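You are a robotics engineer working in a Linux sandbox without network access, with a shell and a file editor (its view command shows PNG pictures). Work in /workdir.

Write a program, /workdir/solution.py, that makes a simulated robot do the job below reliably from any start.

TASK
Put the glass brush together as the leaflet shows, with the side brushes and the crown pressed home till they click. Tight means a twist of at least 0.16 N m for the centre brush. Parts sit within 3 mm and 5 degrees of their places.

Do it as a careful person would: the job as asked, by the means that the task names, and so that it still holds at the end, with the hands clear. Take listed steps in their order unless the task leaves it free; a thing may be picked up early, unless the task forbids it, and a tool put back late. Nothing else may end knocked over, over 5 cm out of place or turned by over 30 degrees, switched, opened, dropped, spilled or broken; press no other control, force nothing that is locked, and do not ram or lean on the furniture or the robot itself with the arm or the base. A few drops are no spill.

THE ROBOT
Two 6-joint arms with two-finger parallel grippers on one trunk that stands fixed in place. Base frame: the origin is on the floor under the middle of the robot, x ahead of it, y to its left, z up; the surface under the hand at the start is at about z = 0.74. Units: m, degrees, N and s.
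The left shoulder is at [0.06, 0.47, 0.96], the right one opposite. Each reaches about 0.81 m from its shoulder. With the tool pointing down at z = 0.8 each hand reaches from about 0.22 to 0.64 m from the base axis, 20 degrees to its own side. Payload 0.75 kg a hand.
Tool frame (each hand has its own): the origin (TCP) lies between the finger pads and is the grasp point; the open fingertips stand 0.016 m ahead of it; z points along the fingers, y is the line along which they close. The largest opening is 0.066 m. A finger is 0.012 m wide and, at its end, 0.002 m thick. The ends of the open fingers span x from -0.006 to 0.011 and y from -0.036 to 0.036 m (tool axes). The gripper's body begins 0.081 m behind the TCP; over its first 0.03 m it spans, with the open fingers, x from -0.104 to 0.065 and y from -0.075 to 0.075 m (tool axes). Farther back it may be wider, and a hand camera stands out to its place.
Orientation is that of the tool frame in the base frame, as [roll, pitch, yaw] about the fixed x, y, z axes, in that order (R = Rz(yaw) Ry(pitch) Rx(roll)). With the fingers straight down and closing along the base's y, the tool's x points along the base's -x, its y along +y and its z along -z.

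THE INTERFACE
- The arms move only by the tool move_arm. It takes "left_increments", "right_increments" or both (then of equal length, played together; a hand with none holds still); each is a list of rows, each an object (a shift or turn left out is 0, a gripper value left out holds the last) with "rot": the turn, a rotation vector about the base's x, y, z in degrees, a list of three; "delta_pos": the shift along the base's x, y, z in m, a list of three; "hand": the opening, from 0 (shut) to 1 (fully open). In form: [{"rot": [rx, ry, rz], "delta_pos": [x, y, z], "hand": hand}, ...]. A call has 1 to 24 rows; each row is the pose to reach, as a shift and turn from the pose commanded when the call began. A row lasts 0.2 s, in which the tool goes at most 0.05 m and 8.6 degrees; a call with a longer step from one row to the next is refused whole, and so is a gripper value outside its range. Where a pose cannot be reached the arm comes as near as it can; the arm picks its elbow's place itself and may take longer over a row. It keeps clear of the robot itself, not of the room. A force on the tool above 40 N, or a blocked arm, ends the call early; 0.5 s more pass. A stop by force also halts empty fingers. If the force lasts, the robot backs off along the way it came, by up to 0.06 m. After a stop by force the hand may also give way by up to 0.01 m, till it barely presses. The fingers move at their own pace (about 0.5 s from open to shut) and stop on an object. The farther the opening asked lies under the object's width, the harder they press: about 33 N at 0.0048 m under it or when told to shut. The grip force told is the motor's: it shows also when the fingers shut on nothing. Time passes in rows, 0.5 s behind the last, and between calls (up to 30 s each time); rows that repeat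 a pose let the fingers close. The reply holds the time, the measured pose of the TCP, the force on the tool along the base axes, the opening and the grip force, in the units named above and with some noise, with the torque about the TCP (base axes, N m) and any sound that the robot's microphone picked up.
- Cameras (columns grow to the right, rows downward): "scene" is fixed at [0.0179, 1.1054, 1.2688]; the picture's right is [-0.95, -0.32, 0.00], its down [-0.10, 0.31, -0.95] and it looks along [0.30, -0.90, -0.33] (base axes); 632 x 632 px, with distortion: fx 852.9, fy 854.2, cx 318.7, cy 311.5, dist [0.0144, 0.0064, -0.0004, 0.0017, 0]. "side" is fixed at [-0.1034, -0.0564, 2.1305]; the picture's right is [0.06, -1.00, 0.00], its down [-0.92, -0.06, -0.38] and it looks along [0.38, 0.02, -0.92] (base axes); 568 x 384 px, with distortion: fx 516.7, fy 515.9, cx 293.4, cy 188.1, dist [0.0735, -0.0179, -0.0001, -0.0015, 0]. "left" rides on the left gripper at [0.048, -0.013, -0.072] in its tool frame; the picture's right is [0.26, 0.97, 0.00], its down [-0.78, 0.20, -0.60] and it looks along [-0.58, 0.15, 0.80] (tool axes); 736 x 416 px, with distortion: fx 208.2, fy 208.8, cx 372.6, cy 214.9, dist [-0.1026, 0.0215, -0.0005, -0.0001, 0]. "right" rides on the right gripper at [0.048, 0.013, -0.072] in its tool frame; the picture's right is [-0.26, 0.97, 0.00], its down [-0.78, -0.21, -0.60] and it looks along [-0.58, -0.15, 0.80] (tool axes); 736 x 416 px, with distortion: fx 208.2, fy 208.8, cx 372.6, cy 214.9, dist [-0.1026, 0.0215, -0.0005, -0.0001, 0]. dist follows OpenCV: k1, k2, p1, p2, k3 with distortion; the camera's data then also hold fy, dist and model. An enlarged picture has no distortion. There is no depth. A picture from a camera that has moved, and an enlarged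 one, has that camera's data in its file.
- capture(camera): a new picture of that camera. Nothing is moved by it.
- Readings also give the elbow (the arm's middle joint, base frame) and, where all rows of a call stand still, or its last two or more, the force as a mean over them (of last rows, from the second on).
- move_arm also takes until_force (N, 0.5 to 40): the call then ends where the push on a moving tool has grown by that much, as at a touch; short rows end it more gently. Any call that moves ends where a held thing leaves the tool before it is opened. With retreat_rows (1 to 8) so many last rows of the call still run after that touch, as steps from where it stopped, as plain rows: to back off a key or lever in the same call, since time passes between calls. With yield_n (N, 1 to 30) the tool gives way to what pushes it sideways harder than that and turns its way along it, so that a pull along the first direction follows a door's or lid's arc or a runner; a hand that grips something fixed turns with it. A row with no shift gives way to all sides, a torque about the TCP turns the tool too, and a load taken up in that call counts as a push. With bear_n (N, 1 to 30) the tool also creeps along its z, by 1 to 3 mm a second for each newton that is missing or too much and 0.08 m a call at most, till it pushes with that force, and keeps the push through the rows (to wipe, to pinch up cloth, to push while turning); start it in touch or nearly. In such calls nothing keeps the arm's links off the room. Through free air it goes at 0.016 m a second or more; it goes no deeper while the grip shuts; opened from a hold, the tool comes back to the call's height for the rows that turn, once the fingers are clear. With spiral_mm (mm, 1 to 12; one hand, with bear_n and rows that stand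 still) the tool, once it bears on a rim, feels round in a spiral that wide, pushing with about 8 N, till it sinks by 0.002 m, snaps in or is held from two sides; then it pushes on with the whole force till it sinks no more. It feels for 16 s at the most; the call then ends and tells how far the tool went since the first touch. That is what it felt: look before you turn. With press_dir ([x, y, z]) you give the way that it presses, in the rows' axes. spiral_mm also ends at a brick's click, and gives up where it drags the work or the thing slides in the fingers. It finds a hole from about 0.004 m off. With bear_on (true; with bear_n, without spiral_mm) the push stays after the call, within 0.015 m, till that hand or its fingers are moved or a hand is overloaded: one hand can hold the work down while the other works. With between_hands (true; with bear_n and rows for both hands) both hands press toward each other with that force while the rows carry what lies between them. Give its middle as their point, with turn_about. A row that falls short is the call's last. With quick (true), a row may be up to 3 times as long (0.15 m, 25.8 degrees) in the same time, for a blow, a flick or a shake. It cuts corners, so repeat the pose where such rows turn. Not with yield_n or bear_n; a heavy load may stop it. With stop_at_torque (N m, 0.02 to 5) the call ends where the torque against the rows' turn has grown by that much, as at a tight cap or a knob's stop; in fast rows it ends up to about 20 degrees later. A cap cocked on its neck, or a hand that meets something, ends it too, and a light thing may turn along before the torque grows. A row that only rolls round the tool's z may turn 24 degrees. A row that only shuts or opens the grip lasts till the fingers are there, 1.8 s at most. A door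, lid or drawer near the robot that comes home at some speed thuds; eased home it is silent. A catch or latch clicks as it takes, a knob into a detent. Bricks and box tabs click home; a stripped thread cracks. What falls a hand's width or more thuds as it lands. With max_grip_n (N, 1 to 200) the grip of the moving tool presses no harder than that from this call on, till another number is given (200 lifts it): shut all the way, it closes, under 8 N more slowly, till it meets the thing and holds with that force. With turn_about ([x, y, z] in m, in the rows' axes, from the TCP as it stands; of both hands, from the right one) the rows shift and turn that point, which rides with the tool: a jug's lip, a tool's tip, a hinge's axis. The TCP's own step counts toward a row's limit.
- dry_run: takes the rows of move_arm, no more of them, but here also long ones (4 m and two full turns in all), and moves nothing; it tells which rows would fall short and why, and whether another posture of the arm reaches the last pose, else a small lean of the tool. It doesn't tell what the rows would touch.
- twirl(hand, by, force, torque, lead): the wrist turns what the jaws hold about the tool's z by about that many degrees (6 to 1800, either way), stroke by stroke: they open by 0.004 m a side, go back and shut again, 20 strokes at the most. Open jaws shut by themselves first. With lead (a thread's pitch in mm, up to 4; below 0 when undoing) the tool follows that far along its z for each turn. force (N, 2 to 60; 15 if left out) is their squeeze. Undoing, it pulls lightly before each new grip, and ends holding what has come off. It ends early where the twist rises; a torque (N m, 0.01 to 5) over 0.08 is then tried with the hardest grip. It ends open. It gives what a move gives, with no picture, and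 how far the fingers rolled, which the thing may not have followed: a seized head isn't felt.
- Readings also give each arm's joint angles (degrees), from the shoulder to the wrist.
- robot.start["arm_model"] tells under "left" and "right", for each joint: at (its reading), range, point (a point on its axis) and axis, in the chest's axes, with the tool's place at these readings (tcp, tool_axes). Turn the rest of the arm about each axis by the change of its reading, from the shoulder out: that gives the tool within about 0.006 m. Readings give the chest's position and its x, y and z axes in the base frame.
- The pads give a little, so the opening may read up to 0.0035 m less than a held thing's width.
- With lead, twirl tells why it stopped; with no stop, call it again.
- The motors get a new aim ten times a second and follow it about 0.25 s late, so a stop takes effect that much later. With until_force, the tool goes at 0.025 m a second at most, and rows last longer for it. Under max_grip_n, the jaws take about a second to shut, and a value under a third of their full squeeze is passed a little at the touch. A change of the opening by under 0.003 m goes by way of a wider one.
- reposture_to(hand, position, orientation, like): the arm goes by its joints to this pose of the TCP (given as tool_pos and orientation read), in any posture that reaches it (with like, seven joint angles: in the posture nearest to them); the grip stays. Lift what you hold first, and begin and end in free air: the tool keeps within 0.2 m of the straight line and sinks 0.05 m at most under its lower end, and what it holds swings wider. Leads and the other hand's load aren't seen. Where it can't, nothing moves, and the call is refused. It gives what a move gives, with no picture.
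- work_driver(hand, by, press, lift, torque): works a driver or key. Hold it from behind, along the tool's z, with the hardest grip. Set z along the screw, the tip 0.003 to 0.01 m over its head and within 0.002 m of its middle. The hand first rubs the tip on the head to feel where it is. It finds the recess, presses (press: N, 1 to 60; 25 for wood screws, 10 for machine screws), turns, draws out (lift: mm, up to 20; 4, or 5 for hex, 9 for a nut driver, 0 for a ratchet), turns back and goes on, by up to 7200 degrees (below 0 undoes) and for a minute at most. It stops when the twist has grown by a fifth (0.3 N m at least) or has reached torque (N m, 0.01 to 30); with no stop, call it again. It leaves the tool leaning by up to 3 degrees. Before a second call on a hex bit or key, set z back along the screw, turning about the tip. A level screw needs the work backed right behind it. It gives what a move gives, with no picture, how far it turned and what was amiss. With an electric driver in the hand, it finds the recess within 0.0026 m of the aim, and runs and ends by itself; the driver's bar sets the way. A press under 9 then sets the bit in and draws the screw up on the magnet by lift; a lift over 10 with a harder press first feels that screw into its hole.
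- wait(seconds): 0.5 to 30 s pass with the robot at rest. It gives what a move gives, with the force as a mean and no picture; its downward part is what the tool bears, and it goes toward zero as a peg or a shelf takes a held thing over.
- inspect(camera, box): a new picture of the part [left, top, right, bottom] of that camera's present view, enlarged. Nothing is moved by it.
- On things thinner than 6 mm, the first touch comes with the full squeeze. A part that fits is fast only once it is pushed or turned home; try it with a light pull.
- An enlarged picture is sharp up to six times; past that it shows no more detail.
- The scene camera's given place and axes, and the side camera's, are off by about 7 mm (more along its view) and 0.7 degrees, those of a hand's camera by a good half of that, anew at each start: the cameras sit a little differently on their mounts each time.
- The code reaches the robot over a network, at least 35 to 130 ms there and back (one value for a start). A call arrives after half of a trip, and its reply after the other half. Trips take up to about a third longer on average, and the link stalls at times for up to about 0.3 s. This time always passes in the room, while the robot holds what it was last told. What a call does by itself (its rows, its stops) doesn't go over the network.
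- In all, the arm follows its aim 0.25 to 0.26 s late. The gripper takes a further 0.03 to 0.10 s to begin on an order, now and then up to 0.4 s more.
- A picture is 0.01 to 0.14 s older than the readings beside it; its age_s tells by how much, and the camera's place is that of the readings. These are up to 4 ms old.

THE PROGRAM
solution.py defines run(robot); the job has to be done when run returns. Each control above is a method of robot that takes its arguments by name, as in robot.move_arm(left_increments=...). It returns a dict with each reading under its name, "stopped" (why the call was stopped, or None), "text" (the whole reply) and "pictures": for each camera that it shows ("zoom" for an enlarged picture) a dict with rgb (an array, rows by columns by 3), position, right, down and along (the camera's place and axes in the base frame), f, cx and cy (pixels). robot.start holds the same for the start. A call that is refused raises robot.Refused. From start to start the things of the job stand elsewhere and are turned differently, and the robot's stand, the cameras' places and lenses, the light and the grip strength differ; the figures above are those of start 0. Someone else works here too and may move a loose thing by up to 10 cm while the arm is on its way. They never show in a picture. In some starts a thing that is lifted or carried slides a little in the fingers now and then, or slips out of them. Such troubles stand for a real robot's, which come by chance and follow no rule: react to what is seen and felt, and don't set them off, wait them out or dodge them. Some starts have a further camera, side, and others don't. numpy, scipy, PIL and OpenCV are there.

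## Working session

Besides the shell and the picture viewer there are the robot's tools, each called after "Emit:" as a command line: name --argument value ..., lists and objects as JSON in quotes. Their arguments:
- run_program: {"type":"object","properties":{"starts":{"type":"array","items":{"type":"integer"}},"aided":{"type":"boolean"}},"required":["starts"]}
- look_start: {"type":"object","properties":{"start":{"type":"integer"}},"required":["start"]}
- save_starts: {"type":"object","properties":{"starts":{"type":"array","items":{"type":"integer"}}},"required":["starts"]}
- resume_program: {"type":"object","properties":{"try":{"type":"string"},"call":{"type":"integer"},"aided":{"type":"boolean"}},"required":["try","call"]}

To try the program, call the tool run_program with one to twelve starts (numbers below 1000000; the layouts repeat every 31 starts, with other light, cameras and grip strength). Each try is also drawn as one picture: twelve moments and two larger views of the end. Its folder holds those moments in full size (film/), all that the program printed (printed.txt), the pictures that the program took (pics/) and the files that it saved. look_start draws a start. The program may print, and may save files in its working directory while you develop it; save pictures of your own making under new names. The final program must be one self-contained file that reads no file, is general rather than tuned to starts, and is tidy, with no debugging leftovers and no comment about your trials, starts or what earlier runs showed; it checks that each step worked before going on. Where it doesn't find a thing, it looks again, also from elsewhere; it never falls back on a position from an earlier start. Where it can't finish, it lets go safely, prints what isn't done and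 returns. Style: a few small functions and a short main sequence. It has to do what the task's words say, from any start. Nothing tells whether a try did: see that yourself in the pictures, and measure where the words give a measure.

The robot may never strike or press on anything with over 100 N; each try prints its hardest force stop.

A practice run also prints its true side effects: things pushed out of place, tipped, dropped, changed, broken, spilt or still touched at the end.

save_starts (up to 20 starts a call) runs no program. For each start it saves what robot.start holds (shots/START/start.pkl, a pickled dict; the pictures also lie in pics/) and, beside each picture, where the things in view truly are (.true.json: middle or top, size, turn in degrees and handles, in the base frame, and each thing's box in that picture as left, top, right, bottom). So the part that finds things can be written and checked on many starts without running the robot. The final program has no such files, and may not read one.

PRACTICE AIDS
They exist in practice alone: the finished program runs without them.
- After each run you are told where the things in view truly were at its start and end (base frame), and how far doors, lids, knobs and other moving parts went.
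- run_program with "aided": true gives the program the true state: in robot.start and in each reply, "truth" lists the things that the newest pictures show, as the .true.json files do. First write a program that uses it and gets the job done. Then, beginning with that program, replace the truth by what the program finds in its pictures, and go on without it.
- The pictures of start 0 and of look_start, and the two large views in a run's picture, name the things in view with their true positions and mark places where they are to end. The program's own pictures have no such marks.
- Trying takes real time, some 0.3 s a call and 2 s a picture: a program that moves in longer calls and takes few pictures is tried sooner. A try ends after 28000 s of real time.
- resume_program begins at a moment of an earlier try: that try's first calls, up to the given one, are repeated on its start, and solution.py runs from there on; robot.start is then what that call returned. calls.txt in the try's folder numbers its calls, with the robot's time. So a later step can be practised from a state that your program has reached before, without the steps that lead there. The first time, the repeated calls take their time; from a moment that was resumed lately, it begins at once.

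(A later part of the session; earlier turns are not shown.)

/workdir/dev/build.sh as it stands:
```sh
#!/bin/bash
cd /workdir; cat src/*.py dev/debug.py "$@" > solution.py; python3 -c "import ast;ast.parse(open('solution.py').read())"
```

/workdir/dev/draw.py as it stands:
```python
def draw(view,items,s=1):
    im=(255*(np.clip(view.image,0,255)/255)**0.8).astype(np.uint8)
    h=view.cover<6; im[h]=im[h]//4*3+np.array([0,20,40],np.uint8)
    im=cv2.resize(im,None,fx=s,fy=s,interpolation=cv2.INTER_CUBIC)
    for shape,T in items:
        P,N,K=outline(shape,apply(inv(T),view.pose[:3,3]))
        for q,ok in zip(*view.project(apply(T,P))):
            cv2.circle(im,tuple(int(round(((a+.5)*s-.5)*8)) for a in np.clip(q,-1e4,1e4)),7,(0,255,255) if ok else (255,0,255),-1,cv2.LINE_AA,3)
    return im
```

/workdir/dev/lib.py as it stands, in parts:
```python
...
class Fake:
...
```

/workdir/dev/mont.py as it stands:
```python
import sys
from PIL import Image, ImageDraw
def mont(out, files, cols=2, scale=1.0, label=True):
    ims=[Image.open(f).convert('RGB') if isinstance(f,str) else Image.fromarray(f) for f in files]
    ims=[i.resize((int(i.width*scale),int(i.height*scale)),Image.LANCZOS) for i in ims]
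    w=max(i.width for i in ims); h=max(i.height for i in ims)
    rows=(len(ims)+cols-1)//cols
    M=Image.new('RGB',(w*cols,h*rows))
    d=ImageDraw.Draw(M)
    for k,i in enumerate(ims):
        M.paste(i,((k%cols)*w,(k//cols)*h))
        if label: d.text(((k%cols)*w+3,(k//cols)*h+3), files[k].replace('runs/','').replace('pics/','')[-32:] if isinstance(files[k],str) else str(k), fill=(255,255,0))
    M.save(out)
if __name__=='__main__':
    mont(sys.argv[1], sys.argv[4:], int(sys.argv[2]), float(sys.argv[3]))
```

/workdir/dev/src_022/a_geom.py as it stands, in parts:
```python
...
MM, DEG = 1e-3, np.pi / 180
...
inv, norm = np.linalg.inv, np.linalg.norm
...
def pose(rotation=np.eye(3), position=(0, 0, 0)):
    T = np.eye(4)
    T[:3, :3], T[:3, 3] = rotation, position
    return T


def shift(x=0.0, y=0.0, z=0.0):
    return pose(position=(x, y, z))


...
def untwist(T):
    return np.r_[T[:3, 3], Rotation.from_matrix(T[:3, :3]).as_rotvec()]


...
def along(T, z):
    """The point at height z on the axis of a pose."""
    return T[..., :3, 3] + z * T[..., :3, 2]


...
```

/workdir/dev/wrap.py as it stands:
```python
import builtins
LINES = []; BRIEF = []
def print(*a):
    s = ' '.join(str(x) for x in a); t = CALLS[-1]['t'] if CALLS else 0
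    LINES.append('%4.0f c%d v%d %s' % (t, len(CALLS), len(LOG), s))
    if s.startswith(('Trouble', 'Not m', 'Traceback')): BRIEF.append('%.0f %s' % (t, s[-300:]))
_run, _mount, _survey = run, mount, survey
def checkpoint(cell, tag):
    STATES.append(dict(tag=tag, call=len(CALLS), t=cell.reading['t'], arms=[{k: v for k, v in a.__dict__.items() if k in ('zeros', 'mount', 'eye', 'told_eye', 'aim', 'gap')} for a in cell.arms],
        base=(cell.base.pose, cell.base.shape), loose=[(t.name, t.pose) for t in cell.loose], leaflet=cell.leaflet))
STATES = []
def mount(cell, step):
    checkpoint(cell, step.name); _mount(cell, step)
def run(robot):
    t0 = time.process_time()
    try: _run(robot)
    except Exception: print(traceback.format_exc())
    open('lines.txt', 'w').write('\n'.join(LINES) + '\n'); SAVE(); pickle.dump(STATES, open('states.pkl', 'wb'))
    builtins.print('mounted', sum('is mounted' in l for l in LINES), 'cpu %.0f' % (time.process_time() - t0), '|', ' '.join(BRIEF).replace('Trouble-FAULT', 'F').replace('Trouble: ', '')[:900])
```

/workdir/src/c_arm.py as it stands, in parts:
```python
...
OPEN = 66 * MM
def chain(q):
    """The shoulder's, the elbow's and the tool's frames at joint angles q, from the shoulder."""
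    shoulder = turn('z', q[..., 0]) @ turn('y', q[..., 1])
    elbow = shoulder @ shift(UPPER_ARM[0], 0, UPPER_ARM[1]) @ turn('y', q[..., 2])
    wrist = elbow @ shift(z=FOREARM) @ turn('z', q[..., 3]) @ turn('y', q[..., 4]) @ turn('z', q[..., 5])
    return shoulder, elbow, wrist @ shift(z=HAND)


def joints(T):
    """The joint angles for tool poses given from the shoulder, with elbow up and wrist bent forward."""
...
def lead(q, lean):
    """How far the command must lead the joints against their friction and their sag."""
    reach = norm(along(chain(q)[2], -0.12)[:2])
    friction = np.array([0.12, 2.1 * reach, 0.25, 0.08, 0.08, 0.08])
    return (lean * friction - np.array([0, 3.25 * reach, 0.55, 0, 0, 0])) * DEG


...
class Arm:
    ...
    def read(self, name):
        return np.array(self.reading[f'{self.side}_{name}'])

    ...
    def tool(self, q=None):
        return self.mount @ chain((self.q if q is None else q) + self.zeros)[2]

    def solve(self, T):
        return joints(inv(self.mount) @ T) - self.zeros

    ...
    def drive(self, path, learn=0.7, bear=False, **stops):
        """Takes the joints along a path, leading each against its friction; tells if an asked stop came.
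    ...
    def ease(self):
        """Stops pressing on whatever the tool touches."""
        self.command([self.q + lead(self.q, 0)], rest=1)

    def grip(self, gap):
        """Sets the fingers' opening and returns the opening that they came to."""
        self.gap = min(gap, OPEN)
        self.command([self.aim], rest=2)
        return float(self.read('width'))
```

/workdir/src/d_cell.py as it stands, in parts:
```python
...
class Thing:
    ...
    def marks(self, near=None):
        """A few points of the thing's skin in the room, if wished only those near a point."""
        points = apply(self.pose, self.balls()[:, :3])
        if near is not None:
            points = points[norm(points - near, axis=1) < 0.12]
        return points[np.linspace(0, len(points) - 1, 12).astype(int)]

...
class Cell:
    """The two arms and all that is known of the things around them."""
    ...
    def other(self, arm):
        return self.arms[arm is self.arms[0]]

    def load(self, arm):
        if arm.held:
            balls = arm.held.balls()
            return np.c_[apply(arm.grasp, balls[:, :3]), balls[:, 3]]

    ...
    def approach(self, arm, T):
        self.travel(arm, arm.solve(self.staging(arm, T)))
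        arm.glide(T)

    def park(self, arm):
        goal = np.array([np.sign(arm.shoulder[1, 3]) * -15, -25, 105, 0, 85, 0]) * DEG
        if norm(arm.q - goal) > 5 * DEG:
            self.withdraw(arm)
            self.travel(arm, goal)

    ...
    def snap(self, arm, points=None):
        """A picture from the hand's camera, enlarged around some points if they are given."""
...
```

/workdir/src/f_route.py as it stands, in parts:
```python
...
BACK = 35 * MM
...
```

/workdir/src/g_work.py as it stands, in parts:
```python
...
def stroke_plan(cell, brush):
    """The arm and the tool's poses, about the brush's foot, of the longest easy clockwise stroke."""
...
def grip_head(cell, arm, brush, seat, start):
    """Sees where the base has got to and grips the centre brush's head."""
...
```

```bash
cd /workdir; cut -c1-200 runs/024_start17/lines.txt
```

```text
   0 c0 v0 strokes left 30 14
 413 c3 v0       TRUE {'name': 'brush base', 'centre': [0.496, 0.028, 0.763], 'yaw': -6.0, 'tilt': 0, 'foot_top_z': [0.74, 0.786]}
 413 c3 v0       TRUE {'name': 'centre brush', 'centre': [0.496, 0.028, 0.862], 'yaw': 141.0, 'tilt': 0, 'foot_top_z': [0.775, 0.949]}
 413 c3 v0  see base 1 mid [-0.3  0.4  0.7] rot [ 0.1  0.1 -0. ] s0.76 n335
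 423 c7 v1 stroke [-0.32, 0.07, 0.17] [-18.5  18.6   7. ]
 429 c10 v1       TRUE {'name': 'brush base', 'centre': [0.5, 0.03, 0.763], 'yaw': -9.0, 'tilt': 0, 'foot_top_z': [0.74, 0.786]}
 429 c10 v1       TRUE {'name': 'centre brush', 'centre': [0.5, 0.03, 0.861], 'yaw': 62.0, 'tilt': 0, 'foot_top_z': [0.774, 0.948]}
 429 c10 v1  see base 1 mid [ 3.6  1.8 -0.3] rot [ 0.   0.1 -2.9] s0.76 n402
 435 c14 v2   step 1 err [-0.  -0.   0.  -0.3 -0.2  0.5] F [  8.2 -14.4   6.6] M tool [-0.26, 0.29, -0.12] Mz 0.23
 435 c14 v2       TRUE {'name': 'brush base', 'centre': [0.5, 0.03, 0.763], 'yaw': -9.0, 'tilt': 0, 'foot_top_z': [0.74, 0.786]}
 435 c14 v2       TRUE {'name': 'centre brush', 'centre': [0.5, 0.03, 0.861], 'yaw': 48.0, 'tilt': 0, 'foot_top_z': [0.774, 0.948]}
 437 c15 v2   step 3 err [-0.1 -0.2  0.3 -0.7 -0.3  1.2] F [ 8.  -9.9  5.5] M tool [-0.1, 0.3, -0.16] Mz 0.19
 437 c15 v2       TRUE {'name': 'brush base', 'centre': [0.502, 0.031, 0.763], 'yaw': -11.0, 'tilt': 0, 'foot_top_z': [0.74, 0.786]}
 437 c15 v2       TRUE {'name': 'centre brush', 'centre': [0.502, 0.031, 0.861], 'yaw': 34.0, 'tilt': 0, 'foot_top_z': [0.774, 0.948]}
 439 c16 v2   step 5 err [-0.1 -0.1  0.  -0.7  0.   1.1] F [  9.6 -10.1   5.4] M tool [0.09, 0.35, -0.2] Mz 0.13
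 439 c16 v2       TRUE {'name': 'brush base', 'centre': [0.502, 0.031, 0.763], 'yaw': -11.0, 'tilt': 0, 'foot_top_z': [0.74, 0.786]}
 439 c16 v2       TRUE {'name': 'centre brush', 'centre': [0.502, 0.031, 0.861], 'yaw': 19.0, 'tilt': 0, 'foot_top_z': [0.774, 0.948]}
 441 c17 v2   step 7 err [-0.2  0.1 -0.4 -0.5  0.7  0.8] F [-14.5  13.7  11. ] M tool [0.31, -0.06, -0.15] Mz -0.03
 441 c17 v2       TRUE {'name': 'brush base', 'centre': [0.502, 0.031, 0.763], 'yaw': -11.0, 'tilt': 0, 'foot_top_z': [0.74, 0.786]}
 441 c17 v2       TRUE {'name': 'centre brush', 'centre': [0.502, 0.031, 0.861], 'yaw': 5.0, 'tilt': 0, 'foot_top_z': [0.774, 0.948]}
 442 c18 v2   step 9 err [-0.3  0.1 -0.4 -0.4  0.6  0.6] F [-18.   19.2   8.8] M tool [0.01, -0.3, -0.15] Mz 0.12
 442 c18 v2       TRUE {'name': 'brush base', 'centre': [0.502, 0.031, 0.763], 'yaw': -11.0, 'tilt': 0, 'foot_top_z': [0.74, 0.786]}
 442 c18 v2       TRUE {'name': 'centre brush', 'centre': [0.502, 0.031, 0.861], 'yaw': -9.0, 'tilt': 0, 'foot_top_z': [0.774, 0.948]}
 444 c19 v2   step 11 err [-0.3  0.2 -0.5 -0.3  0.6  0.2] F [-19.4  17.5   6.4] M tool [-0.04, -0.21, -0.15] Mz 0.15
 444 c19 v2       TRUE {'name': 'brush base', 'centre': [0.502, 0.031, 0.763], 'yaw': -11.0, 'tilt': 0, 'foot_top_z': [0.74, 0.786]}
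 444 c19 v2       TRUE {'name': 'centre brush', 'centre': [0.503, 0.031, 0.861], 'yaw': -24.0, 'tilt': 0, 'foot_top_z': [0.774, 0.948]}
 446 c20 v2   step 13 err [-0.4  0.6 -1.4  0.1  1.3 -0. ] F [-17.1  15.4   6.5] M tool [-0.06, -0.13, -0.22] Mz 0.22
 446 c20 v2       TRUE {'name': 'brush base', 'centre': [0.502, 0.031, 0.763], 'yaw': -11.0, 'tilt': 0, 'foot_top_z': [0.74, 0.786]}
 446 c20 v2       TRUE {'name': 'centre brush', 'centre': [0.502, 0.031, 0.861], 'yaw': -31.0, 'tilt': 0, 'foot_top_z': [0.774, 0.948]}
 446 c20 v2 stroke [-0.13, 0.06, 0.22] [-17.1  15.4   6.5]
 452 c23 v2       TRUE {'name': 'brush base', 'centre': [0.502, 0.031, 0.763], 'yaw': -11.0, 'tilt': 0, 'foot_top_z': [0.74, 0.786]}
 452 c23 v2       TRUE {'name': 'centre brush', 'centre': [0.502, 0.031, 0.861], 'yaw': -4.0, 'tilt': 0, 'foot_top_z': [0.774, 0.948]}
 452 c23 v2  see base 1 mid [2.8 0.7 0.1] rot [-0.1 -0.  -2.1] s0.77 n376
 462 c28 v3 stroke [-0.14, 0.07, 0.18] [-17.8  16.1   6.5]
 469 c31 v3       TRUE {'name': 'brush base', 'centre': [0.503, 0.031, 0.763], 'yaw': -11.0, 'tilt': 0, 'foot_top_z': [0.74, 0.786]}
 469 c31 v3       TRUE {'name': 'centre brush', 'centre': [0.503, 0.031, 0.861], 'yaw': -92.0, 'tilt': 0, 'foot_top_z': [0.774, 0.948]}
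 469 c31 v3  see base 1 mid [0.2 0.2 0.1] rot [ 0.   0.1 -0.2] s0.76 n370
 476 c34 v4 stroke [-0.36, -0.05, 0.12] [-18.4  17.4   7.2]
 482 c37 v4       TRUE {'name': 'brush base', 'centre': [0.505, 0.032, 0.763], 'yaw': -13.0, 'tilt': 0, 'foot_top_z': [0.74, 0.786]}
 482 c37 v4       TRUE {'name': 'centre brush', 'centre': [0.505, 0.032, 0.86], 'yaw': -172.0, 'tilt': 0, 'foot_top_z': [0.773, 0.947]}
 482 c37 v4  see base 1 mid [ 2.4  0.7 -0.1] rot [ 0.  -0.  -1.9] s0.75 n382
 489 c41 v5   step 1 err [-0.1 -0.2  0.2 -0.2 -0.2  0.2] F [ 10.9 -14.1   4.5] M tool [-0.28, 0.28, -0.08] Mz 0.21
 489 c41 v5       TRUE {'name': 'brush base', 'centre': [0.506, 0.032, 0.763], 'yaw': -14.0, 'tilt': 0, 'foot_top_z': [0.74, 0.786]}
 489 c41 v5       TRUE {'name': 'centre brush', 'centre': [0.506, 0.032, 0.86], 'yaw': 173.0, 'tilt': 0, 'foot_top_z': [0.773, 0.947]}
 490 c42 v5   step 3 err [-0.  -0.2  0.3 -0.7 -0.3  0.6] F [  8.3 -12.    5.6] M tool [-0.08, 0.38, -0.14] Mz 0.16
 490 c42 v5       TRUE {'name': 'brush base', 'centre': [0.506, 0.032, 0.763], 'yaw': -14.0, 'tilt': 0, 'foot_top_z': [0.74, 0.786]}
 490 c42 v5       TRUE {'name': 'centre brush', 'centre': [0.506, 0.032, 0.86], 'yaw': 159.0, 'tilt': 0, 'foot_top_z': [0.773, 0.947]}
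 492 c43 v5   step 5 err [-0.1  0.1 -0.3 -0.7  0.4  0.5] F [ 7.8 -8.8  4.7] M tool [-0.08, 0.22, -0.09] Mz 0.12
 492 c43 v5       TRUE {'name': 'brush base', 'centre': [0.506, 0.032, 0.763], 'yaw': -14.0, 'tilt': 0, 'foot_top_z': [0.74, 0.786]}
 492 c43 v5       TRUE {'name': 'centre brush', 'centre': [0.506, 0.032, 0.86], 'yaw': 145.0, 'tilt': 0, 'foot_top_z': [0.773, 0.947]}
 494 c44 v5   step 7 err [-0.   0.2 -0.4 -0.7  0.6  0.7] F [-16.   15.1   7.6] M tool [-0.07, -0.23, -0.02] Mz 0.05
 494 c44 v5       TRUE {'name': 'brush base', 'centre': [0.506, 0.032, 0.763], 'yaw': -14.0, 'tilt': 0, 'foot_top_z': [0.74, 0.786]}
 494 c44 v5       TRUE {'name': 'centre brush', 'centre': [0.506, 0.032, 0.86], 'yaw': 130.0, 'tilt': 0, 'foot_top_z': [0.773, 0.947]}
 496 c45 v5   step 9 err [-0.1  0.2 -0.6 -0.2  0.7 -0.1] F [-17.4  15.6   7.1] M tool [-0.16, -0.25, -0.02] Mz 0.1
 496 c45 v5       TRUE {'name': 'brush base', 'centre': [0.506, 0.032, 0.763], 'yaw': -14.0, 'tilt': 0, 'foot_top_z': [0.74, 0.786]}
 496 c45 v5       TRUE {'name': 'centre brush', 'centre': [0.506, 0.032, 0.86], 'yaw': 116.0, 'tilt': 0, 'foot_top_z': [0.773, 0.947]}
 498 c46 v5   step 11 err [-0.2  0.6 -1.3  0.2  1.2 -0.6] F [-15.3  14.2   6.7] M tool [-0.2, -0.07, -0.05] Mz 0.14
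 498 c46 v5       TRUE {'name': 'brush base', 'centre': [0.506, 0.032, 0.763], 'yaw': -14.0, 'tilt': 0, 'foot_top_z': [0.74, 0.786]}
 498 c46 v5       TRUE {'name': 'centre brush', 'centre': [0.506, 0.032, 0.86], 'yaw': 102.0, 'tilt': 0, 'foot_top_z': [0.773, 0.947]}
 499 c47 v5   step 13 err [-0.2  0.5 -1.1  0.1  0.9 -0.6] F [-20.7  17.4   4.9] M tool [-0.26, -0.38, 0.01] Mz 0.12
 499 c47 v5       TRUE {'name': 'brush base', 'centre': [0.506, 0.032, 0.763], 'yaw': -14.0, 'tilt': 0, 'foot_top_z': [0.74, 0.786]}
 499 c47 v5       TRUE {'name': 'centre brush', 'centre': [0.506, 0.032, 0.86], 'yaw': 94.0, 'tilt': 0, 'foot_top_z': [0.773, 0.947]}
 499 c47 v5 stroke [-0.39, -0.2, 0.12] [-20.7  17.4   4.9]
 506 c50 v5       TRUE {'name': 'brush base', 'centre': [0.506, 0.032, 0.763], 'yaw': -14.0, 'tilt': 0, 'foot_top_z': [0.74, 0.786]}
 506 c50 v5       TRUE {'name': 'centre brush', 'centre': [0.506, 0.032, 0.86], 'yaw': 106.0, 'tilt': 0, 'foot_top_z': [0.773, 0.947]}
 506 c50 v5  see base 1 mid [ 1.   0.6 -0.2] rot [ 0.1 -0.  -0.7] s0.76 n381
 516 c55 v6 stroke [-0.06, -0.09, 0.18] [-19.8  16.9   7.2]
 522 c58 v6       TRUE {'name': 'brush base', 'centre': [0.506, 0.032, 0.763], 'yaw': -14.0, 'tilt': 0, 'foot_top_z': [0.74, 0.786]}
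 522 c58 v6       TRUE {'name': 'centre brush', 'centre': [0.506, 0.032, 0.86], 'yaw': 22.0, 'tilt': 0, 'foot_top_z': [0.773, 0.947]}
 522 c58 v6  see base 1 mid [0.2 0.1 0.2] rot [ 0.  -0.1 -0.2] s0.75 n380
 532 c63 v7 stroke [-0.06, -0.16, 0.18] [-21.1  17.1   6.3]
 538 c66 v7       TRUE {'name': 'brush base', 'centre': [0.507, 0.032, 0.763], 'yaw': -14.0, 'tilt': 0, 'foot_top_z': [0.74, 0.786]}
 538 c66 v7       TRUE {'name': 'centre brush', 'centre': [0.507, 0.032, 0.859], 'yaw': -68.0, 'tilt': 0, 'foot_top_z': [0.772, 0.946]}
```

```bash
cd /workdir; export PYTHONPATH=$PYTHONPATH:dev; cat > /tmp/k.py <<'E'
from lib import *
def jac(q):
    T=chain(q)[2]; J=[]
    for i in range(6):
        d=np.zeros(6); d[i]=1e-5; U=chain(q+d)[2]
        J.append(np.r_[(U-T)[:3,3],untwist(U@inv(T))[3:]]/1e-5)
    return np.array(J)
for run in ['023_start17','023_start20','019_start68','019_start4','019_start11']:
  C=pickle.load(open(f'runs/{run}/calls.pkl','rb'))
  for side in ('left','right'):
    X=[];Y=[];Q=[]
    for c in C:
        if c['side']!=side or c['stopped']: continue
        J=jac(c['q']); Y.append(J@np.r_[c['force'],c['moment']]); X.append((c['aim']-c['q'])/DEG); Q.append(c['q'])
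    X,Y,Q=map(np.array,(X,Y,Q)); out=[]
    reach=np.array([norm(along(chain(q)[2],-0.12)[:2]) for q in Q])
    for i in range(6):
        A=np.c_[X[:,i],np.ones(len(X)),reach]
        w=np.ones(len(X))
        for _ in range(10):
            p=np.linalg.lstsq(A*w[:,None],Y[:,i]*w,rcond=None)[0]; r=Y[:,i]-A@p; w=1/np.sqrt(1+(r/(2*np.median(abs(r))))**2)
        out.append('k%.2f r%.2f/%.2f sx%.2f'%(-p[0],np.median(abs(r)),np.std(Y[:,i]),np.std(X[:,i])))
    print(run,side,len(X),' | '.join(out))
E
python3 /tmp/k.py
```

```text
023_start17 left 403 k-0.73 r1.00/1.76 sx0.25 | k1.10 r3.02/4.75 sx1.23 | k1.91 r2.49/3.79 sx0.99 | k0.29 r0.29/0.76 sx0.58 | k-0.51 r1.41/2.11 sx0.95 | k0.09 r0.04/0.10 sx0.66
023_start17 right 166 k0.46 r0.31/0.80 sx0.19 | k-0.29 r0.52/1.30 sx0.73 | k2.74 r1.51/2.82 sx0.65 | k0.04 r0.14/0.29 sx0.38 | k-0.33 r1.13/1.88 sx0.49 | k0.01 r0.03/0.04 sx0.50
023_start20 left 158 k0.41 r0.36/0.95 sx0.26 | k0.09 r0.64/1.32 sx0.72 | k1.14 r1.76/2.55 sx0.62 | k-0.01 r0.15/0.36 sx0.49 | k0.46 r0.97/1.80 sx0.42 | k0.03 r0.02/0.04 sx0.56
023_start20 right 318 k1.12 r0.59/1.15 sx0.18 | k1.08 r1.13/2.74 sx0.81 | k0.74 r2.10/2.99 sx0.74 | k0.50 r0.22/0.39 sx0.40 | k0.03 r1.28/1.89 sx0.57 | k0.02 r0.02/0.07 sx0.48
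019_start68 left 166 k0.09 r0.43/0.87 sx0.22 | k0.26 r0.68/1.35 sx0.69 | k1.07 r1.46/2.33 sx0.53 | k0.12 r0.16/0.30 sx0.46 | k0.31 r0.93/1.63 sx0.39 | k0.02 r0.02/0.03 sx0.50
019_start68 right 302 k0.40 r0.43/0.87 sx0.17 | k0.75 r1.00/1.73 sx0.68 | k1.18 r1.85/2.81 sx0.62 | k0.10 r0.19/0.32 sx0.41 | k0.36 r1.34/1.89 sx0.51 | k0.02 r0.02/0.06 sx0.50
019_start4 left 138 k0.38 r0.41/0.96 sx0.24 | k0.25 r0.70/1.40 sx0.73 | k2.52 r1.50/2.61 sx0.49 | k0.17 r0.19/0.38 sx0.40 | k0.21 r0.98/1.77 sx0.41 | k0.02 r0.02/0.03 sx0.58
019_start4 right 273 k0.54 r0.23/0.59 sx0.15 | k0.18 r0.61/1.48 sx0.61 | k1.54 r1.50/2.25 sx0.44 | k-0.02 r0.12/0.26 sx0.30 | k0.61 r0.71/1.28 sx0.38 | k0.03 r0.02/0.05 sx0.42
019_start11 left 190 k0.51 r0.39/0.82 sx0.19 | k-0.16 r0.66/1.55 sx0.67 | k1.56 r1.70/2.47 sx0.56 | k0.14 r0.15/0.33 sx0.49 | k0.47 r0.87/1.59 sx0.39 | k0.02 r0.02/0.04 sx0.61
019_start11 right 271 k0.27 r0.43/0.92 sx0.16 | k0.54 r0.81/1.63 sx0.71 | k0.25 r1.81/2.83 sx0.73 | k0.09 r0.17/0.33 sx0.37 | k0.81 r1.16/1.99 sx0.60 | k0.02 r0.02/0.05 sx0.42
```

```bash
cd /workdir; cat > /tmp/x.py <<'E'
BENCH = ('023_start17', 108)
def experiment(cell, brush):
    arm, way = stroke_plan(cell, brush)
    arm.gap = OPEN
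    cell.park(cell.other(arm))
    cell.approach(arm, shift(*brush.pose[:3, 3]) @ way[0] @ shift(z=-BACK))
    for k in range(11):
        grip_head(cell, arm, brush, np.array([0, 0, 35 * MM]), way[0])
        path = arm.solve(brush.pose @ way)
        print('  grip err', (arm.tool() - brush.pose @ way[0])[:3, 3] / MM)
        mode = k % 2
        arm.drive(path[1:], 0, bool(mode))
        print('stroke bear', mode, arm.read('moment').tolist(), arm.read('force'), (arm.tool() - brush.pose @ way[-1])[:3, 3] / MM, (path[-1] - arm.q) / DEG)
        arm.ease(); arm.grip(OPEN)
        print('  open err', (arm.tool() - brush.pose @ way[-1])[:3, 3] / MM)
        arm.drive(arm.solve(shift(z=5 * MM) @ brush.pose @ way[::-1]))
    cell.snap(arm, cell.base.marks())
E
dev/build.sh dev/wrap.py dev/bench.py /tmp/x.py
```

```text
(no output)
```

Emit:
resume_program --try "023_start17" --call 143 --aided true

```text
start 17: the program ran to its end; ended at 588 s after 98 calls; force stops 0; side effects: none; picture: runs/025_start17/film.png
truly, at the start (base frame, m): brush base middle [0.496, 0.028, 0.763], turned -6.0 degrees; guide ring middle [0.523, -0.276, 0.753], turned -179.0 degrees; centre brush middle [0.559, -0.158, 0.827], turned 96.0 degrees; crown brush middle [0.444, -0.451, 0.757], turned 5.0 degrees; side brush middle [0.441, 0.367, 0.819], turned 124.0 degrees; side brush middle [0.566, 0.23, 0.819], turned 91.0 degrees; side brush middle [0.458, 0.257, 0.771], turned -126.0 degrees; side brush middle [0.529, 0.346, 0.819], turned 101.0 degrees; side brush board middle [0.435, 0.24, 0.753], turned -90.0 degrees; centre brush board middle [0.419, -0.29, 0.752], turned -84.0 degrees; glass brush leaflet middle [0.755, 0.036, 0.873], turned -74.0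 degrees
truly, at the end (base frame, m): brush base middle [0.505, 0.032, 0.763], turned -14.0 degrees; guide ring middle [0.523, -0.276, 0.753], turned -179.0 degrees; centre brush middle [0.505, 0.032, 0.857], turned -169.0 degrees; crown brush middle [0.444, -0.451, 0.757], turned 5.0 degrees; side brush middle [0.441, 0.367, 0.819], turned 124.0 degrees; side brush middle [0.566, 0.23, 0.819], turned 91.0 degrees; side brush middle [0.458, 0.257, 0.771], turned -126.0 degrees; side brush middle [0.529, 0.346, 0.819], turned 101.0 degrees; glass brush leaflet middle [0.755, 0.036, 0.873], turned -74.0 degrees; side brush board middle [0.435, 0.24, 0.753], turned -90.0 degrees; centre brush board middle [0.419, -0.29, 0.752], turned -84.0 degrees
mounted 0 cpu 4 |
```

```bash
cd /workdir; grep -v "TRUE.*brush base" runs/025_start17/lines.txt | cut -c1-170
```

```text
   0 c0 v0 strokes left 30 14
 413 c3 v0       TRUE {'name': 'centre brush', 'centre': [0.496, 0.028, 0.862], 'yaw': 141.0, 'tilt': 0, 'foot_top_z': [0.775, 0.949]}
 413 c3 v0  see base 1 mid [-0.3  0.5  0.4] rot [ 0.1  0.1 -0. ] s0.76 n339
 421 c7 v1   grip err [ 0.3  1.2 -1.1]
 424 c8 v1 stroke bear 0 [-0.36, 0.02, 0.16] [-12.   10.   -0.9] [ 0.1  1.6 -1.1] [-0.   1.  -2.  -0.1  1.6 -0.1]
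 427 c10 v1   open err [ 2.5  2.8 -1.9]
 431 c11 v1       TRUE {'name': 'centre brush', 'centre': [0.496, 0.028, 0.861], 'yaw': 48.0, 'tilt': 0, 'foot_top_z': [0.774, 0.948]}
 431 c11 v1  see base 1 mid [-0.1 -0.1  0.2] rot [-0.   0.1  0. ] s0.74 n361
 437 c15 v2   grip err [0.4 0.8 0.6]
 441 c16 v2 stroke bear 1 [-0.11, -0.01, 0.15] [-19.2  17.9   6. ] [3.3 2.7 0.2] [-0.4  0.5 -1.1  0.3  1.1  0.1]
 443 c18 v2   open err [ 4.7  2.2 -1.6]
 447 c19 v2       TRUE {'name': 'centre brush', 'centre': [0.498, 0.029, 0.861], 'yaw': -45.0, 'tilt': 0, 'foot_top_z': [0.774, 0.948]}
 447 c19 v2  see base 1 mid [ 2.5  1.  -0.1] rot [ 0.  0. -2.] s0.75 n372
 452 c22 v3   grip err [ 1.4  0.8 -0.2]
 456 c23 v3 stroke bear 0 [0.03, 0.44, -0.05] [ 8.7 -6.1  3.2] [ 0.2  0.9 -0.5] [ 0.   0.7 -1.3 -0.2  1.1  0. ]
 459 c25 v3   open err [ 1.6  1.9 -3.5]
 463 c26 v3       TRUE {'name': 'centre brush', 'centre': [0.498, 0.029, 0.86], 'yaw': -138.0, 'tilt': 0, 'foot_top_z': [0.773, 0.947]}
 463 c26 v3  see base 1 mid [ 0.1  0.1 -0.1] rot [ 0. -0.  0.] s0.75 n362
 469 c30 v4   grip err [0.4 0.9 0.1]
 473 c31 v4 stroke bear 1 [-0.01, -0.25, 0.16] [-19.6  15.4   5.7] [ 0.7  1.6 -0.2] [-0.2  0.6 -1.2  0.3  0.9 -0.3]
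 475 c33 v4   open err [ 1.1  2.6 -3.8]
 479 c34 v4       TRUE {'name': 'centre brush', 'centre': [0.498, 0.029, 0.86], 'yaw': 128.0, 'tilt': 0, 'foot_top_z': [0.773, 0.947]}
 479 c34 v4  see base 1 mid [-0.3 -0.2  0. ] rot [-0.  0. -0.] s0.74 n369
 485 c38 v5   grip err [ 0.4  0.8 -1. ]
 489 c39 v5 stroke bear 0 [-0.06, 0.14, 0.12] [-4.9  3.8  0.3] [ 0.3  2.  -1.2] [-0.   1.  -2.1 -0.2  1.6 -0.1]
 492 c41 v5   open err [ 1.7  3.6 -4.2]
 496 c42 v5       TRUE {'name': 'centre brush', 'centre': [0.499, 0.029, 0.86], 'yaw': 33.0, 'tilt': 0, 'foot_top_z': [0.773, 0.947]}
 496 c42 v5  see base 1 mid [ 0.2  0.2 -0. ] rot [ 0. -0. -0.] s0.74 n361
 500 c45 v6   grip err [0.8 0.6 0.3]
 504 c46 v6 stroke bear 1 [-0.25, -0.24, 0.18] [-20.8  18.7   8.1] [ 1.9  1.6 -0.4] [-0.2  0.5 -1.   0.1  1.  -0.6]
 507 c48 v6   open err [ 4.   1.5 -0.8]
 511 c49 v6       TRUE {'name': 'centre brush', 'centre': [0.499, 0.03, 0.859], 'yaw': -60.0, 'tilt': 0, 'foot_top_z': [0.772, 0.946]}
 511 c49 v6  see base 1 mid [1.1 0.2 0. ] rot [ 0.  -0.  -0.7] s0.76 n379
 514 c51 v7   grip err [ 1.5  0.8 -0.1]
 518 c52 v7 stroke bear 0 [0.01, 0.13, 0.06] [ 1.2 -1.5  0. ] [ 0.   1.1 -0.4] [-0.   0.6 -1.1 -0.1  0.8 -0.1]
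 520 c54 v7   open err [ 0.3  1.6 -0.9]
 525 c55 v7       TRUE {'name': 'centre brush', 'centre': [0.499, 0.03, 0.859], 'yaw': -153.0, 'tilt': 0, 'foot_top_z': [0.772, 0.946]}
 525 c55 v7  see base 1 mid [-0.4  0.2  0.1] rot [0.1 0.  0. ] s0.74 n367
 528 c57 v8   grip err [0.5 0.9 0.1]
 532 c58 v8 stroke bear 1 [-0.04, -0.26, 0.11] [-21.   17.7   7.9] [ 2.1  1.8 -0.4] [-0.2  0.2 -0.4 -0.1  0.4  0.1]
 534 c60 v8   open err [ 4.2  2.3 -1.4]
 538 c61 v8       TRUE {'name': 'centre brush', 'centre': [0.501, 0.03, 0.858], 'yaw': 113.0, 'tilt': 0, 'foot_top_z': [0.771, 0.945]}
 538 c61 v8  see base 1 mid [ 1.4  0.2 -0.2] rot [-0.  -0.  -0.8] s0.75 n361
 544 c65 v9   grip err [ 1.1  1.1 -1.6]
 548 c66 v9 stroke bear 0 [-0.17, -0.18, 0.05] [-7.8  4.9 -2.1] [ 0.2  1.4 -2. ] [-0.  -0.1 -0.1 -0.4 -0.1 -0.3]
 551 c68 v9   open err [ 1.   2.2 -1.4]
 555 c69 v9       TRUE {'name': 'centre brush', 'centre': [0.501, 0.03, 0.858], 'yaw': 18.0, 'tilt': 0, 'foot_top_z': [0.771, 0.945]}
 555 c69 v9  see base 1 mid [-0.   0.4 -0. ] rot [-0.   0.  -0.5] s0.73 n361
 561 c73 v10   grip err [ 0.2  1.2 -0.3]
 565 c74 v10 stroke bear 1 [-0.04, -0.06, 0.15] [-18.4  15.1   6.8] [ 2.4  2.5 -0.7] [-0.3  0.9 -2.   0.3  1.8 -0.4]
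 567 c76 v10   open err [ 2.7  3.7 -3.3]
 571 c77 v10       TRUE {'name': 'centre brush', 'centre': [0.502, 0.031, 0.858], 'yaw': -75.0, 'tilt': 0, 'foot_top_z': [0.771, 0.945]}
 571 c77 v10  see base 1 mid [ 1.9  0.8 -0. ] rot [-0.  -0.  -1.4] s0.74 n369
 578 c81 v11   grip err [-0.4  1.  -4.2]
 581 c82 v11 stroke bear 0 [-0.27, -0.15, 0.19] [-12.8  10.2  -1.8] [ 3.   3.7 -4.3] [-0.2  0.7 -2.  -0.5  1.8  0. ]
 584 c84 v11   open err [ 4.8  3.4 -5. ]
 588 c85 v11       TRUE {'name': 'centre brush', 'centre': [0.505, 0.032, 0.857], 'yaw': -169.0, 'tilt': 0, 'foot_top_z': [0.77, 0.944]}
```

```bash
cd /workdir; awk '{printf "%s:%s%s ", $1, $2, ($4=="move_arm"?"":"*"$4)}' runs/022_start20/calls.txt | fold -w 200 | tail -14; export PYTHONPATH=$PYTHONPATH:dev; python3 - <<'E'
from lib import *
c=Cell(Fake(0))
for f in sorted(glob.glob('runs/022_start20/pics/*.json'))[-26:]:
    j=json.load(open(f)); R=np.array([j['right'],j['down'],j['along']]).T
    T=pose(Rotation.from_matrix(R).as_matrix(),j['position'])
    print(os.path.basename(f), T[:3,3], [joints(inv(a.shoulder)@T@inv(a.told_eye))/DEG for a in c.arms])
E
```

```text
69.5*inspect 24:75.0 25:78.4 26:78.4*inspect 27:84.0 28:89.4 29:90.6 30:90.6*inspect 31:96.3 32:101.9 33:101.9*inspect 34:107.4 35:107.5*inspect 36:112.0 37:112.0*inspect 38:117.6 39:118.9 40:123.1 41
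:123.2*inspect 42:128.7 43:132.2 44:132.3*inspect 45:137.8 46:143.1 47:147.1 48:147.1*inspect 49:152.6 50:155.6 51:155.6*inspect 52:159.9 53:160.0*inspect 54:165.5 55:168.1 56:168.1*inspect 57:173.6 5
8:177.8 59:177.8*inspect 60:182.9 61:183.0*inspect 62:188.5 63:188.6*inspect 64:194.1 65:196.7 66:201.7 67:201.8*inspect 68:206.9 69:213.8 70:216.6 71:216.6*capture 72:220.7 73:220.7*capture 74:224.3 
75:224.4*capture 76:229.9 77:231.0 78:231.1*capture 79:236.5 80:241.8 81:243.0 82:248.4 83:249.6 84:249.6*capture 85:253.7 86:253.7*capture 87:259.0 88:259.0*capture 89:264.5 90:268.6 91:268.7*capture
 92:273.5 93:301.1 94:304.7 95:304.7*inspect 96:310.6 97:316.0 98:317.0 99:317.0*inspect 100:323.1 101:326.6 102:328.4 103:328.5*inspect 104:330.8 105:332.1 106:333.5 107:336.1 108:339.4 109:340.8 110
:346.3 111:349.1 112:349.2*inspect 113:355.6 114:361.1 115:363.9 116:363.9*inspect 117:366.6 118:367.9 119:369.3 120:370.7 121:372.1 122:374.1 123:375.6 124:376.6 125:378.0 126:380.1 127:381.9 128:387
.3 129:390.3 130:393.1 131:393.2*inspect 132:398.9 133:402.6 134:402.7*inspect 135:409.1 136:410.2 137:415.6 138:419.8 139:421.6 140:421.6*inspect 141:424.1 142:425.6 143:426.9 144:428.3 145:433.1 146
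:434.0 147:435.4 148:440.4 149:440.4*inspect 150:442.1 151:443.4 152:444.8 153:446.2 154:452.2 155:453.1 156:454.5 157:459.5 158:459.5*inspect 159:461.1 160:462.5 161:463.9 162:465.2 163:470.0 164:471
.0 165:472.3 166:477.3 167:477.4*inspect 168:479.0 169:480.4 170:481.8 171:483.1 172:488.7 173:489.7 174:491.0 175:496.1 176:496.1*inspect 177:497.8 178:499.4 179:500.7 180:502.1 181:509.6 182:510.6 1
83:512.0 184:516.9 185:517.0*inspect 186:518.8 187:520.2 188:521.5 189:522.9 190:528.5 191:529.4 192:530.8 193:535.8 194:535.8*inspect 195:537.6 196:539.0 197:546.2 198:547.1 199:548.5 200:553.5 201:5
53.6*inspect 202:555.3 203:556.6 204:558.0 205:559.3 206:564.1 207:565.1 208:566.4 209:571.5 210:571.6*inspect 211:573.2 212:574.8 213:576.2 214:577.5 215:582.0 216:582.9 217:584.3 218:588.9 219:588.9
*inspect 220:591.0 221:592.8 222:594.5 223:595.9 224:597.2 225:599.7 226:600.5 227:606.0 228:607.0 229:610.8 230:610.8*capture 231:616.3 232:618.1 233:618.1*capture 234:623.8 235:624.7 236:624.8*captu
re 237:630.4 238:632.1 239:632.2*capture 240:637.6 241:642.2 242:647.2 243:647.2*capture 244:648.8 245:649.5 246:649.6*capture 247:651.1 248:656.4 249:661.8 250:665.2 251:665.2*capture 252:670.6 253:6
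75.6 254:675.7*capture 255:681.1 256:685.5 257:691.3 258:696.9 259:697.8 120_right.json [ 0.28 -0.37  1.09] [array([-78.96,  62.84,  11.31,  28.24,  92.64,   4.46]), array([ 21.45, -33.45, 129.45, -18.94,  58.75,  76.76])]
126_zoom.json [ 0.39 -0.11  0.87] [array([ -65.4 ,   59.31,   59.46,  103.46,   46.33, -166.19]), array([ 62.31,  49.13,  80.92, -86.79,  76.98,  52.9 ])]
130_zoom.json [ 0.51 -0.36  0.86] [array([ -68.84,   82.16,   11.31,   71.61,  135.17, -157.86]), array([  1.65,  35.84, 117.33, 106.38,  70.29, 124.27])]
135_zoom.json [ 0.49 -0.2   0.98] [array([-56.85,  67.73,  11.31,  19.14,  97.09, -55.74]), array([30.97, 34.84, 65.9 , -2.82, 60.16,  0.34])]
145_zoom.json [0.52 0.26 1.01] [array([-11.35,  48.47,  53.99, -65.49,  91.39,   8.35]), array([ 56.58,  73.56,  11.31, -36.31, 156.55,  14.32])]
150_zoom.json [0.13 0.02 0.97] [array([-95.41,  40.08,  77.23,  68.36,  87.38, -11.28]), array([  96.22,   29.11,   97.83,  -71.49,   80.84, -156.6 ])]
166_zoom.json [0.23 0.04 0.95] [array([-83.08,  34.29,  88.39,  73.54,  67.66, -23.63]), array([  83.1 ,   34.9 ,   87.34,  -69.54,   74.95, -177.47])]
170_zoom.json [0.48 0.2  0.98] [array([-19.12,  37.7 ,  74.68, -67.79,  71.31,  42.45]), array([ 58.09,  73.24,  11.31, -42.98, 149.13,  36.92])]
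177_zoom.json [ 0.48 -0.12  1.  ] [array([ -53.55,   65.57,   11.31,    6.24,  129.75, -137.12]), array([ 38.12,  46.81,  41.09,  26.63,  86.46, -78.35])]
186_zoom.json [ 0.47 -0.1   0.96] [array([ -53.25,   67.76,   11.31,    5.92,  127.72, -137.43]), array([ 39.75,  48.47,  44.2 ,  26.88,  81.69, -79.26])]
196_zoom.json [ 0.48 -0.1   0.96] [array([ -53.13,   67.93,   11.31,    5.78,  127.72, -137.1 ]), array([ 39.73,  49.05,  43.53,  27.05,  81.95, -78.95])]
206_zoom.json [ 0.47 -0.1   0.97] [array([ -53.28,   67.6 ,   11.31,    6.14,  127.76, -137.21]), array([ 39.8 ,  48.35,  44.04,  26.73,  81.74, -78.98])]
216_zoom.json [ 0.48 -0.1   0.97] [array([ -53.16,   67.39,   11.31,    6.64,  128.2 , -137.08]), array([ 39.89,  48.84,  42.65,  26.93,  82.2 , -78.81])]
225_zoom.json [ 0.48 -0.1   0.97] [array([ -53.22,   67.2 ,   11.31,    6.92,  128.19, -137.16]), array([ 39.78,  48.54,  42.68,  26.71,  82.25, -78.99])]
235_zoom.json [ 0.47 -0.1   0.97] [array([ -53.39,   67.22,   11.31,    6.71,  128.16, -137.26]), array([ 39.86,  47.81,  44.13,  26.73,  81.65, -79.06])]
243_zoom.json [ 0.47 -0.1   0.96] [array([ -53.32,   68.09,   11.31,    6.02,  127.3 , -137.65]), array([ 39.89,  48.3 ,  45.39,  26.83,  80.59, -79.78])]
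252_zoom.json [ 0.48 -0.1   0.96] [array([ -53.15,   68.12,   11.31,    5.87,  127.4 , -137.28]), array([ 39.78,  49.02,  44.09,  26.95,  81.36, -79.32])]
262_zoom.json [ 0.48 -0.1   0.98] [array([ -52.67,   66.53,   11.31,    5.16,  129.85, -137.94]), array([ 39.61,  51.34,  35.64,  27.59,  87.77, -77.49])]
273_left.json [0.32 0.27 1.12] [array([-25.9 ,   1.42,  92.38, -25.74,  85.19,   9.22]), array([ 66.99,  60.48,  11.31,  -0.15, 133.77,  70.4 ])]
277_left.json [0.35 0.11 1.12] [array([-63.2 ,  33.8 ,  52.56,  36.9 , 108.08,  59.98]), array([ 64.11,  38.74,  44.09,  -9.37,  59.25, 152.42])]
280_left.json [ 0.14 -0.05  1.02] [array([-87.44,  28.3 ,  72.01,  45.49,  53.53, -34.16]), array([ 87.18,  20.24,  84.91, -39.51, 103.82, 130.61])]
283_left.json [0.41 0.01 1.05] [array([-44.2 ,  45.71,  38.87, -38.03,  66.66,  16.33]), array([ 54.15,  62.69,  11.31, -37.76, 142.15,  55.84])]
287_right.json [ 0.43 -0.21  1.06] [array([-62.44,  62.55,  11.31,  -3.42,  77.4 , 170.61]), array([  48.49,   22.86,   78.83,  -25.38,   92.64, -105.95])]
291_right.json [ 0.47 -0.08  1.  ] [array([-52.85,  63.51,  15.04, -17.36,  71.83, 155.81]), array([  52.97,   63.47,   15.28,  -28.14,  124.05, -140.34])]
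296_right.json [ 0.47 -0.38  1.01] [array([-66.23,  70.9 ,  11.31,  -1.36,  54.08, 150.37]), array([  27.72,   13.53,  109.73,  -47.09,   70.2 , -123.51])]
299_right.json [ 0.24 -0.01  1.09] [array([-77.74,  24.17,  67.51,  11.03,  75.92, 104.77]), array([  78.04,   25.7 ,   65.19,  -15.08,   96.15, -128.29])]
```

```bash
cd /workdir; export PYTHONPATH=$PYTHONPATH:dev; cat > /tmp/s.py <<'E'
from lib import *
for d in sorted(glob.glob('runs/019_start*')+glob.glob('runs/023_start20')+glob.glob('runs/018_start*')):
    try: C=pickle.load(open(d+'/calls.pkl','rb'))
    except Exception: continue
    for i,c in enumerate(C):
        if c['stopped'] and i+4<len(C):
            f=lambda c:(chain(c['aim']-lead(c['q'],0))[2]-chain(c['q'])[2])[:3,3]/MM
            print(d[5:],i,c['side'],c['stopped'][:60],'J3 %.0f'%(c['q'][2]/DEG),'| before',f(C[i-1]),'after',f(C[i+2]),f(C[i+3]),f(C[i+4]))
print(c['text']) 
print([c['text'] for c in C if c['stopped']][0])
E
python3 /tmp/s.py | cut -c1-260
```

```text
018_start0 162 right stopped in row 7 (right hand): the torque grew by the amount J3 48 | before [0.03 0.2  0.5 ] after [-0.6   0.2  -3.19] [-0.36 -2.57 -7.4 ] [ 0.17  0.46 -3.19]
018_start10 155 right stopped in row 9 (right hand): the torque grew by the amount J3 52 | before [0.36 0.06 0.16] after [-1.2  -0.7  -4.39] [ 0.55 -1.05 -8.4 ] [-2.21 -1.16 -8.41]
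018_start11 166 right stopped in row 8 (right hand): the torque grew by the amount J3 69 | before [ 0.42 -0.44 -0.56] after [-1.1  -1.6  -3.34] [ -2.67  -2.8  -19.32] [ -2.31  -1.68 -12.08]
018_start12 170 right stopped in row 8 (right hand): the torque grew by the amount J3 71 | before [0.69 0.32 2.87] after [-1.7  -1.2  -2.73] [-2.02 -2.56 -8.41] [-0.55 -1.74 -3.76]
018_start13 167 right stopped in row 9 (right hand): the torque grew by the amount J3 55 | before [ 0.48 -0.11  0.25] after [-1.7  -1.6  -4.53] [ -1.34  -2.68 -20.17] [-3.26 -0.11 -3.67]
018_start14 167 right stopped in row 9 (right hand): the torque grew by the amount J3 48 | before [ 0.02  0.26 -0.19] after [-1.   -0.8  -2.71] [ -0.95  -2.66 -23.4 ] [-0.93 -2.45 -8.92]
018_start3 172 right stopped in row 10 (right hand): the torque grew by the amoun J3 71 | before [-0.34 -0.06  0.33] after [-0.6  -0.5  -1.01] [-0.34 -2.16 -5.69] [-2.65 -1.56 -4.91]
018_start4 159 right stopped in row 8 (right hand): the torque grew by the amount J3 82 | before [-0.17  0.24 -0.2 ] after [-0.2 -0.6 -1.5] [-0.11 -1.63 -4.61] [ 0.37 -0.53 -4.13]
018_start5 161 right stopped in row 6 (right hand): the torque grew by the amount J3 69 | before [-0.07 -0.1   0.33] after [-1.9  -1.2  -2.83] [ -0.53  -2.   -13.65] [ 0.45 -2.39 -6.23]
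018_start6 185 right stopped in row 14 (right hand): the torque grew by the amoun J3 52 | before [-0.75  0.63 -0.18] after [ 0.2  -0.5  -4.28] [ -1.56  -1.76 -19.21] [  0.09  -1.46 -18.08]
018_start8 180 right stopped in row 7 (right hand): the torque grew by the amount J3 65 | before [ 0.17 -0.14 -0.84] after [-0.5 -0.1 -1.1] [ 0.18 -1.98 -5.47] [ 0.19 -1.63 -5.47]
018_start9 179 left stopped in row 10 (left hand): the torque grew by the amount J3 62 | before [-0.16  0.21 -0.17] after [-0.9   1.   -7.76] [ -1.32   2.15 -23.08] [ -2.87   0.69 -17.05]
019_start101 157 right stopped in row 10 (right hand): the torque grew by the amoun J3 65 | before [0.17 0.39 0.39] after [-1.3  -0.4  -2.22] [ -1.49  -1.87 -19.41] [-3.32  0.22 -5.5 ]
019_start11 174 right stopped in row 10 (right hand): the torque grew by the amoun J3 71 | before [-0.2   0.29  0.21] after [ 0.2 -0.5 -2. ] [ -1.37  -2.37 -17.5 ] [ -1.03  -1.38 -11.11]
019_start15 169 right stopped in row 12 (right hand): the torque grew by the amoun J3 55 | before [ 0.1  -0.27  0.06] after [-0.3 -0.4 -1.2] [ -0.97  -2.75 -25.71] [-1.41 -1.51 -6.15]
019_start32 195 right stopped in row 7 (right hand): the torque grew by the amount J3 66 | before [ 0.03 -0.3   0.33] after [-0.3  -1.1  -3.02] [ -1.78  -2.11 -20.22] [ -2.58  -1.67 -11.21]
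019_start33 170 right stopped in row 16 (right hand): the torque grew by the amoun J3 55 | before [ 0.67  0.32 -0.7 ] after [-0.8  -1.3  -3.21] [ -1.9   -3.74 -16.2 ] [ -2.79  -1.57 -19.61]
019_start38 154 right stopped in row 8 (right hand): the torque grew by the amount J3 85 | before [-0.29  0.18  0.13] after [-0.8  -0.1  -2.49] [-0.38 -2.72 -4.18] [-0.19 -2.1  -4.4 ]
019_start4 164 right stopped in row 8 (right hand): the torque grew by the amount J3 82 | before [-0.23  0.19 -0.31] after [-0.6 -0.2 -1.6] [ 0.52 -1.4  -3.19] [ 0.62 -0.35 -3.51]
019_start41 167 right stopped in row 10 (right hand): the torque grew by the amoun J3 52 | before [-0.15  0.2  -0.6 ] after [-0.4   0.5  -2.79] [ -0.53  -1.69 -11.58] [  1.15  -2.24 -11.99]
019_start43 170 right stopped in row 6 (right hand): the torque grew by the amount J3 70 | before [ 0.31 -0.57 -0.29] after [-0.1  -0.2  -1.19] [-1.3  -1.15 -4.53] [-2.32 -0.47 -4.89]
019_start68 184 right stopped in row 10 (right hand): the torque grew by the amoun J3 66 | before [ 0.96 -0.19  0.09] after [-1.   -0.6  -3.89] [ -2.44  -1.63 -18.74] [ -0.78  -3.1  -15.38]
023_start20 202 right stopped in row 8 (right hand): the torque grew by the amount J3 74 | before [ 0.56 -0.06  1.34] after [-0.9  -1.2  -4.53] [ -2.58  -2.47 -18.36] [ -0.86  -2.76 -10.99]
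t: 1466.5
left_tool_pos: [0.3258, 0.3995, 1.1169]
left_orientation: [-179.9, 15.7, 165.4]
left_force: [3.4, -0.9, 2.6]
left_moment: [0.12, 0.1, 0.02]
left_width: 0.0605
left_gripper_force: 0.1
left_joint angles: [14.8, -25.3, 0.0, 105.2, 0.0, 84.4, 0.1]
left_elbow: [-0.0121, 0.489, 1.2571]
right_tool_pos: [0.3248, -0.3994, 1.1159]
right_orientation: [179.7, 15.6, -164.9]
right_force: [1.5, 0.5, 0.9]
right_moment: [-0.03, 0.06, -0.03]
right_width: 0.0192
right_gripper_force: 0.0
right_joint angles: [14.6, -25.4, 0.0, 105.5, 0.4, 84.4, -0.6]
right_elbow: [-0.013, -0.4891, 1.257]
left joints allow a turn about the tool's z of: [170.0, -170.0]
chest position: [-0.0, 0.0001, 0.96]
chest axes: [[1.0, 0.0, 0.0], [0.0, 1.0, 0.0], [0.0, 0.0, 1.0]]
t: 628.2
left_tool_pos: [0.3229, 0.3992, 1.1162]
left_orientation: [-179.8, 15.4, 165.2]
left_force: [-0.4, -0.1, -0.2]
left_moment: [0.02, -0.03, -0.01]
left_width: 0.066
left_gripper_force: 0.0
left_joint angles: [14.9, -25.6, 0.0, 105.5, 0.2, 84.8, 0.0]
left_elbow: [-0.0129, 0.4901, 1.256]
right_tool_pos: [0.4475, -0.0209, 0.9189]
right_orientation: [-177.4, 28.5, -114.4]
right_force: [-8.0, -7.6, 0.3]
right_moment: [0.07, -0.53, -0.28]
right_width: 0.0288
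right_gripper_force: 33.3
right_joint angles: [47.1, 32.7, 0.0, 73.9, 8.7, 45.7, -22.3]
right_elbow: [0.2041, -0.3139, 1.18]
right joints allow a turn about the tool's z of: [190.0, -150.0]
chest position: [0.0001, 0.0002, 0.96]
chest axes: [[1.0, 0.0, -0.0001], [0.0, 1.0, -0.0001], [0.0001, 0.0001, 1.0]]
stopped in row 8 (right hand): the torque grew by the amount asked; the commanded pose is now the measured one
```

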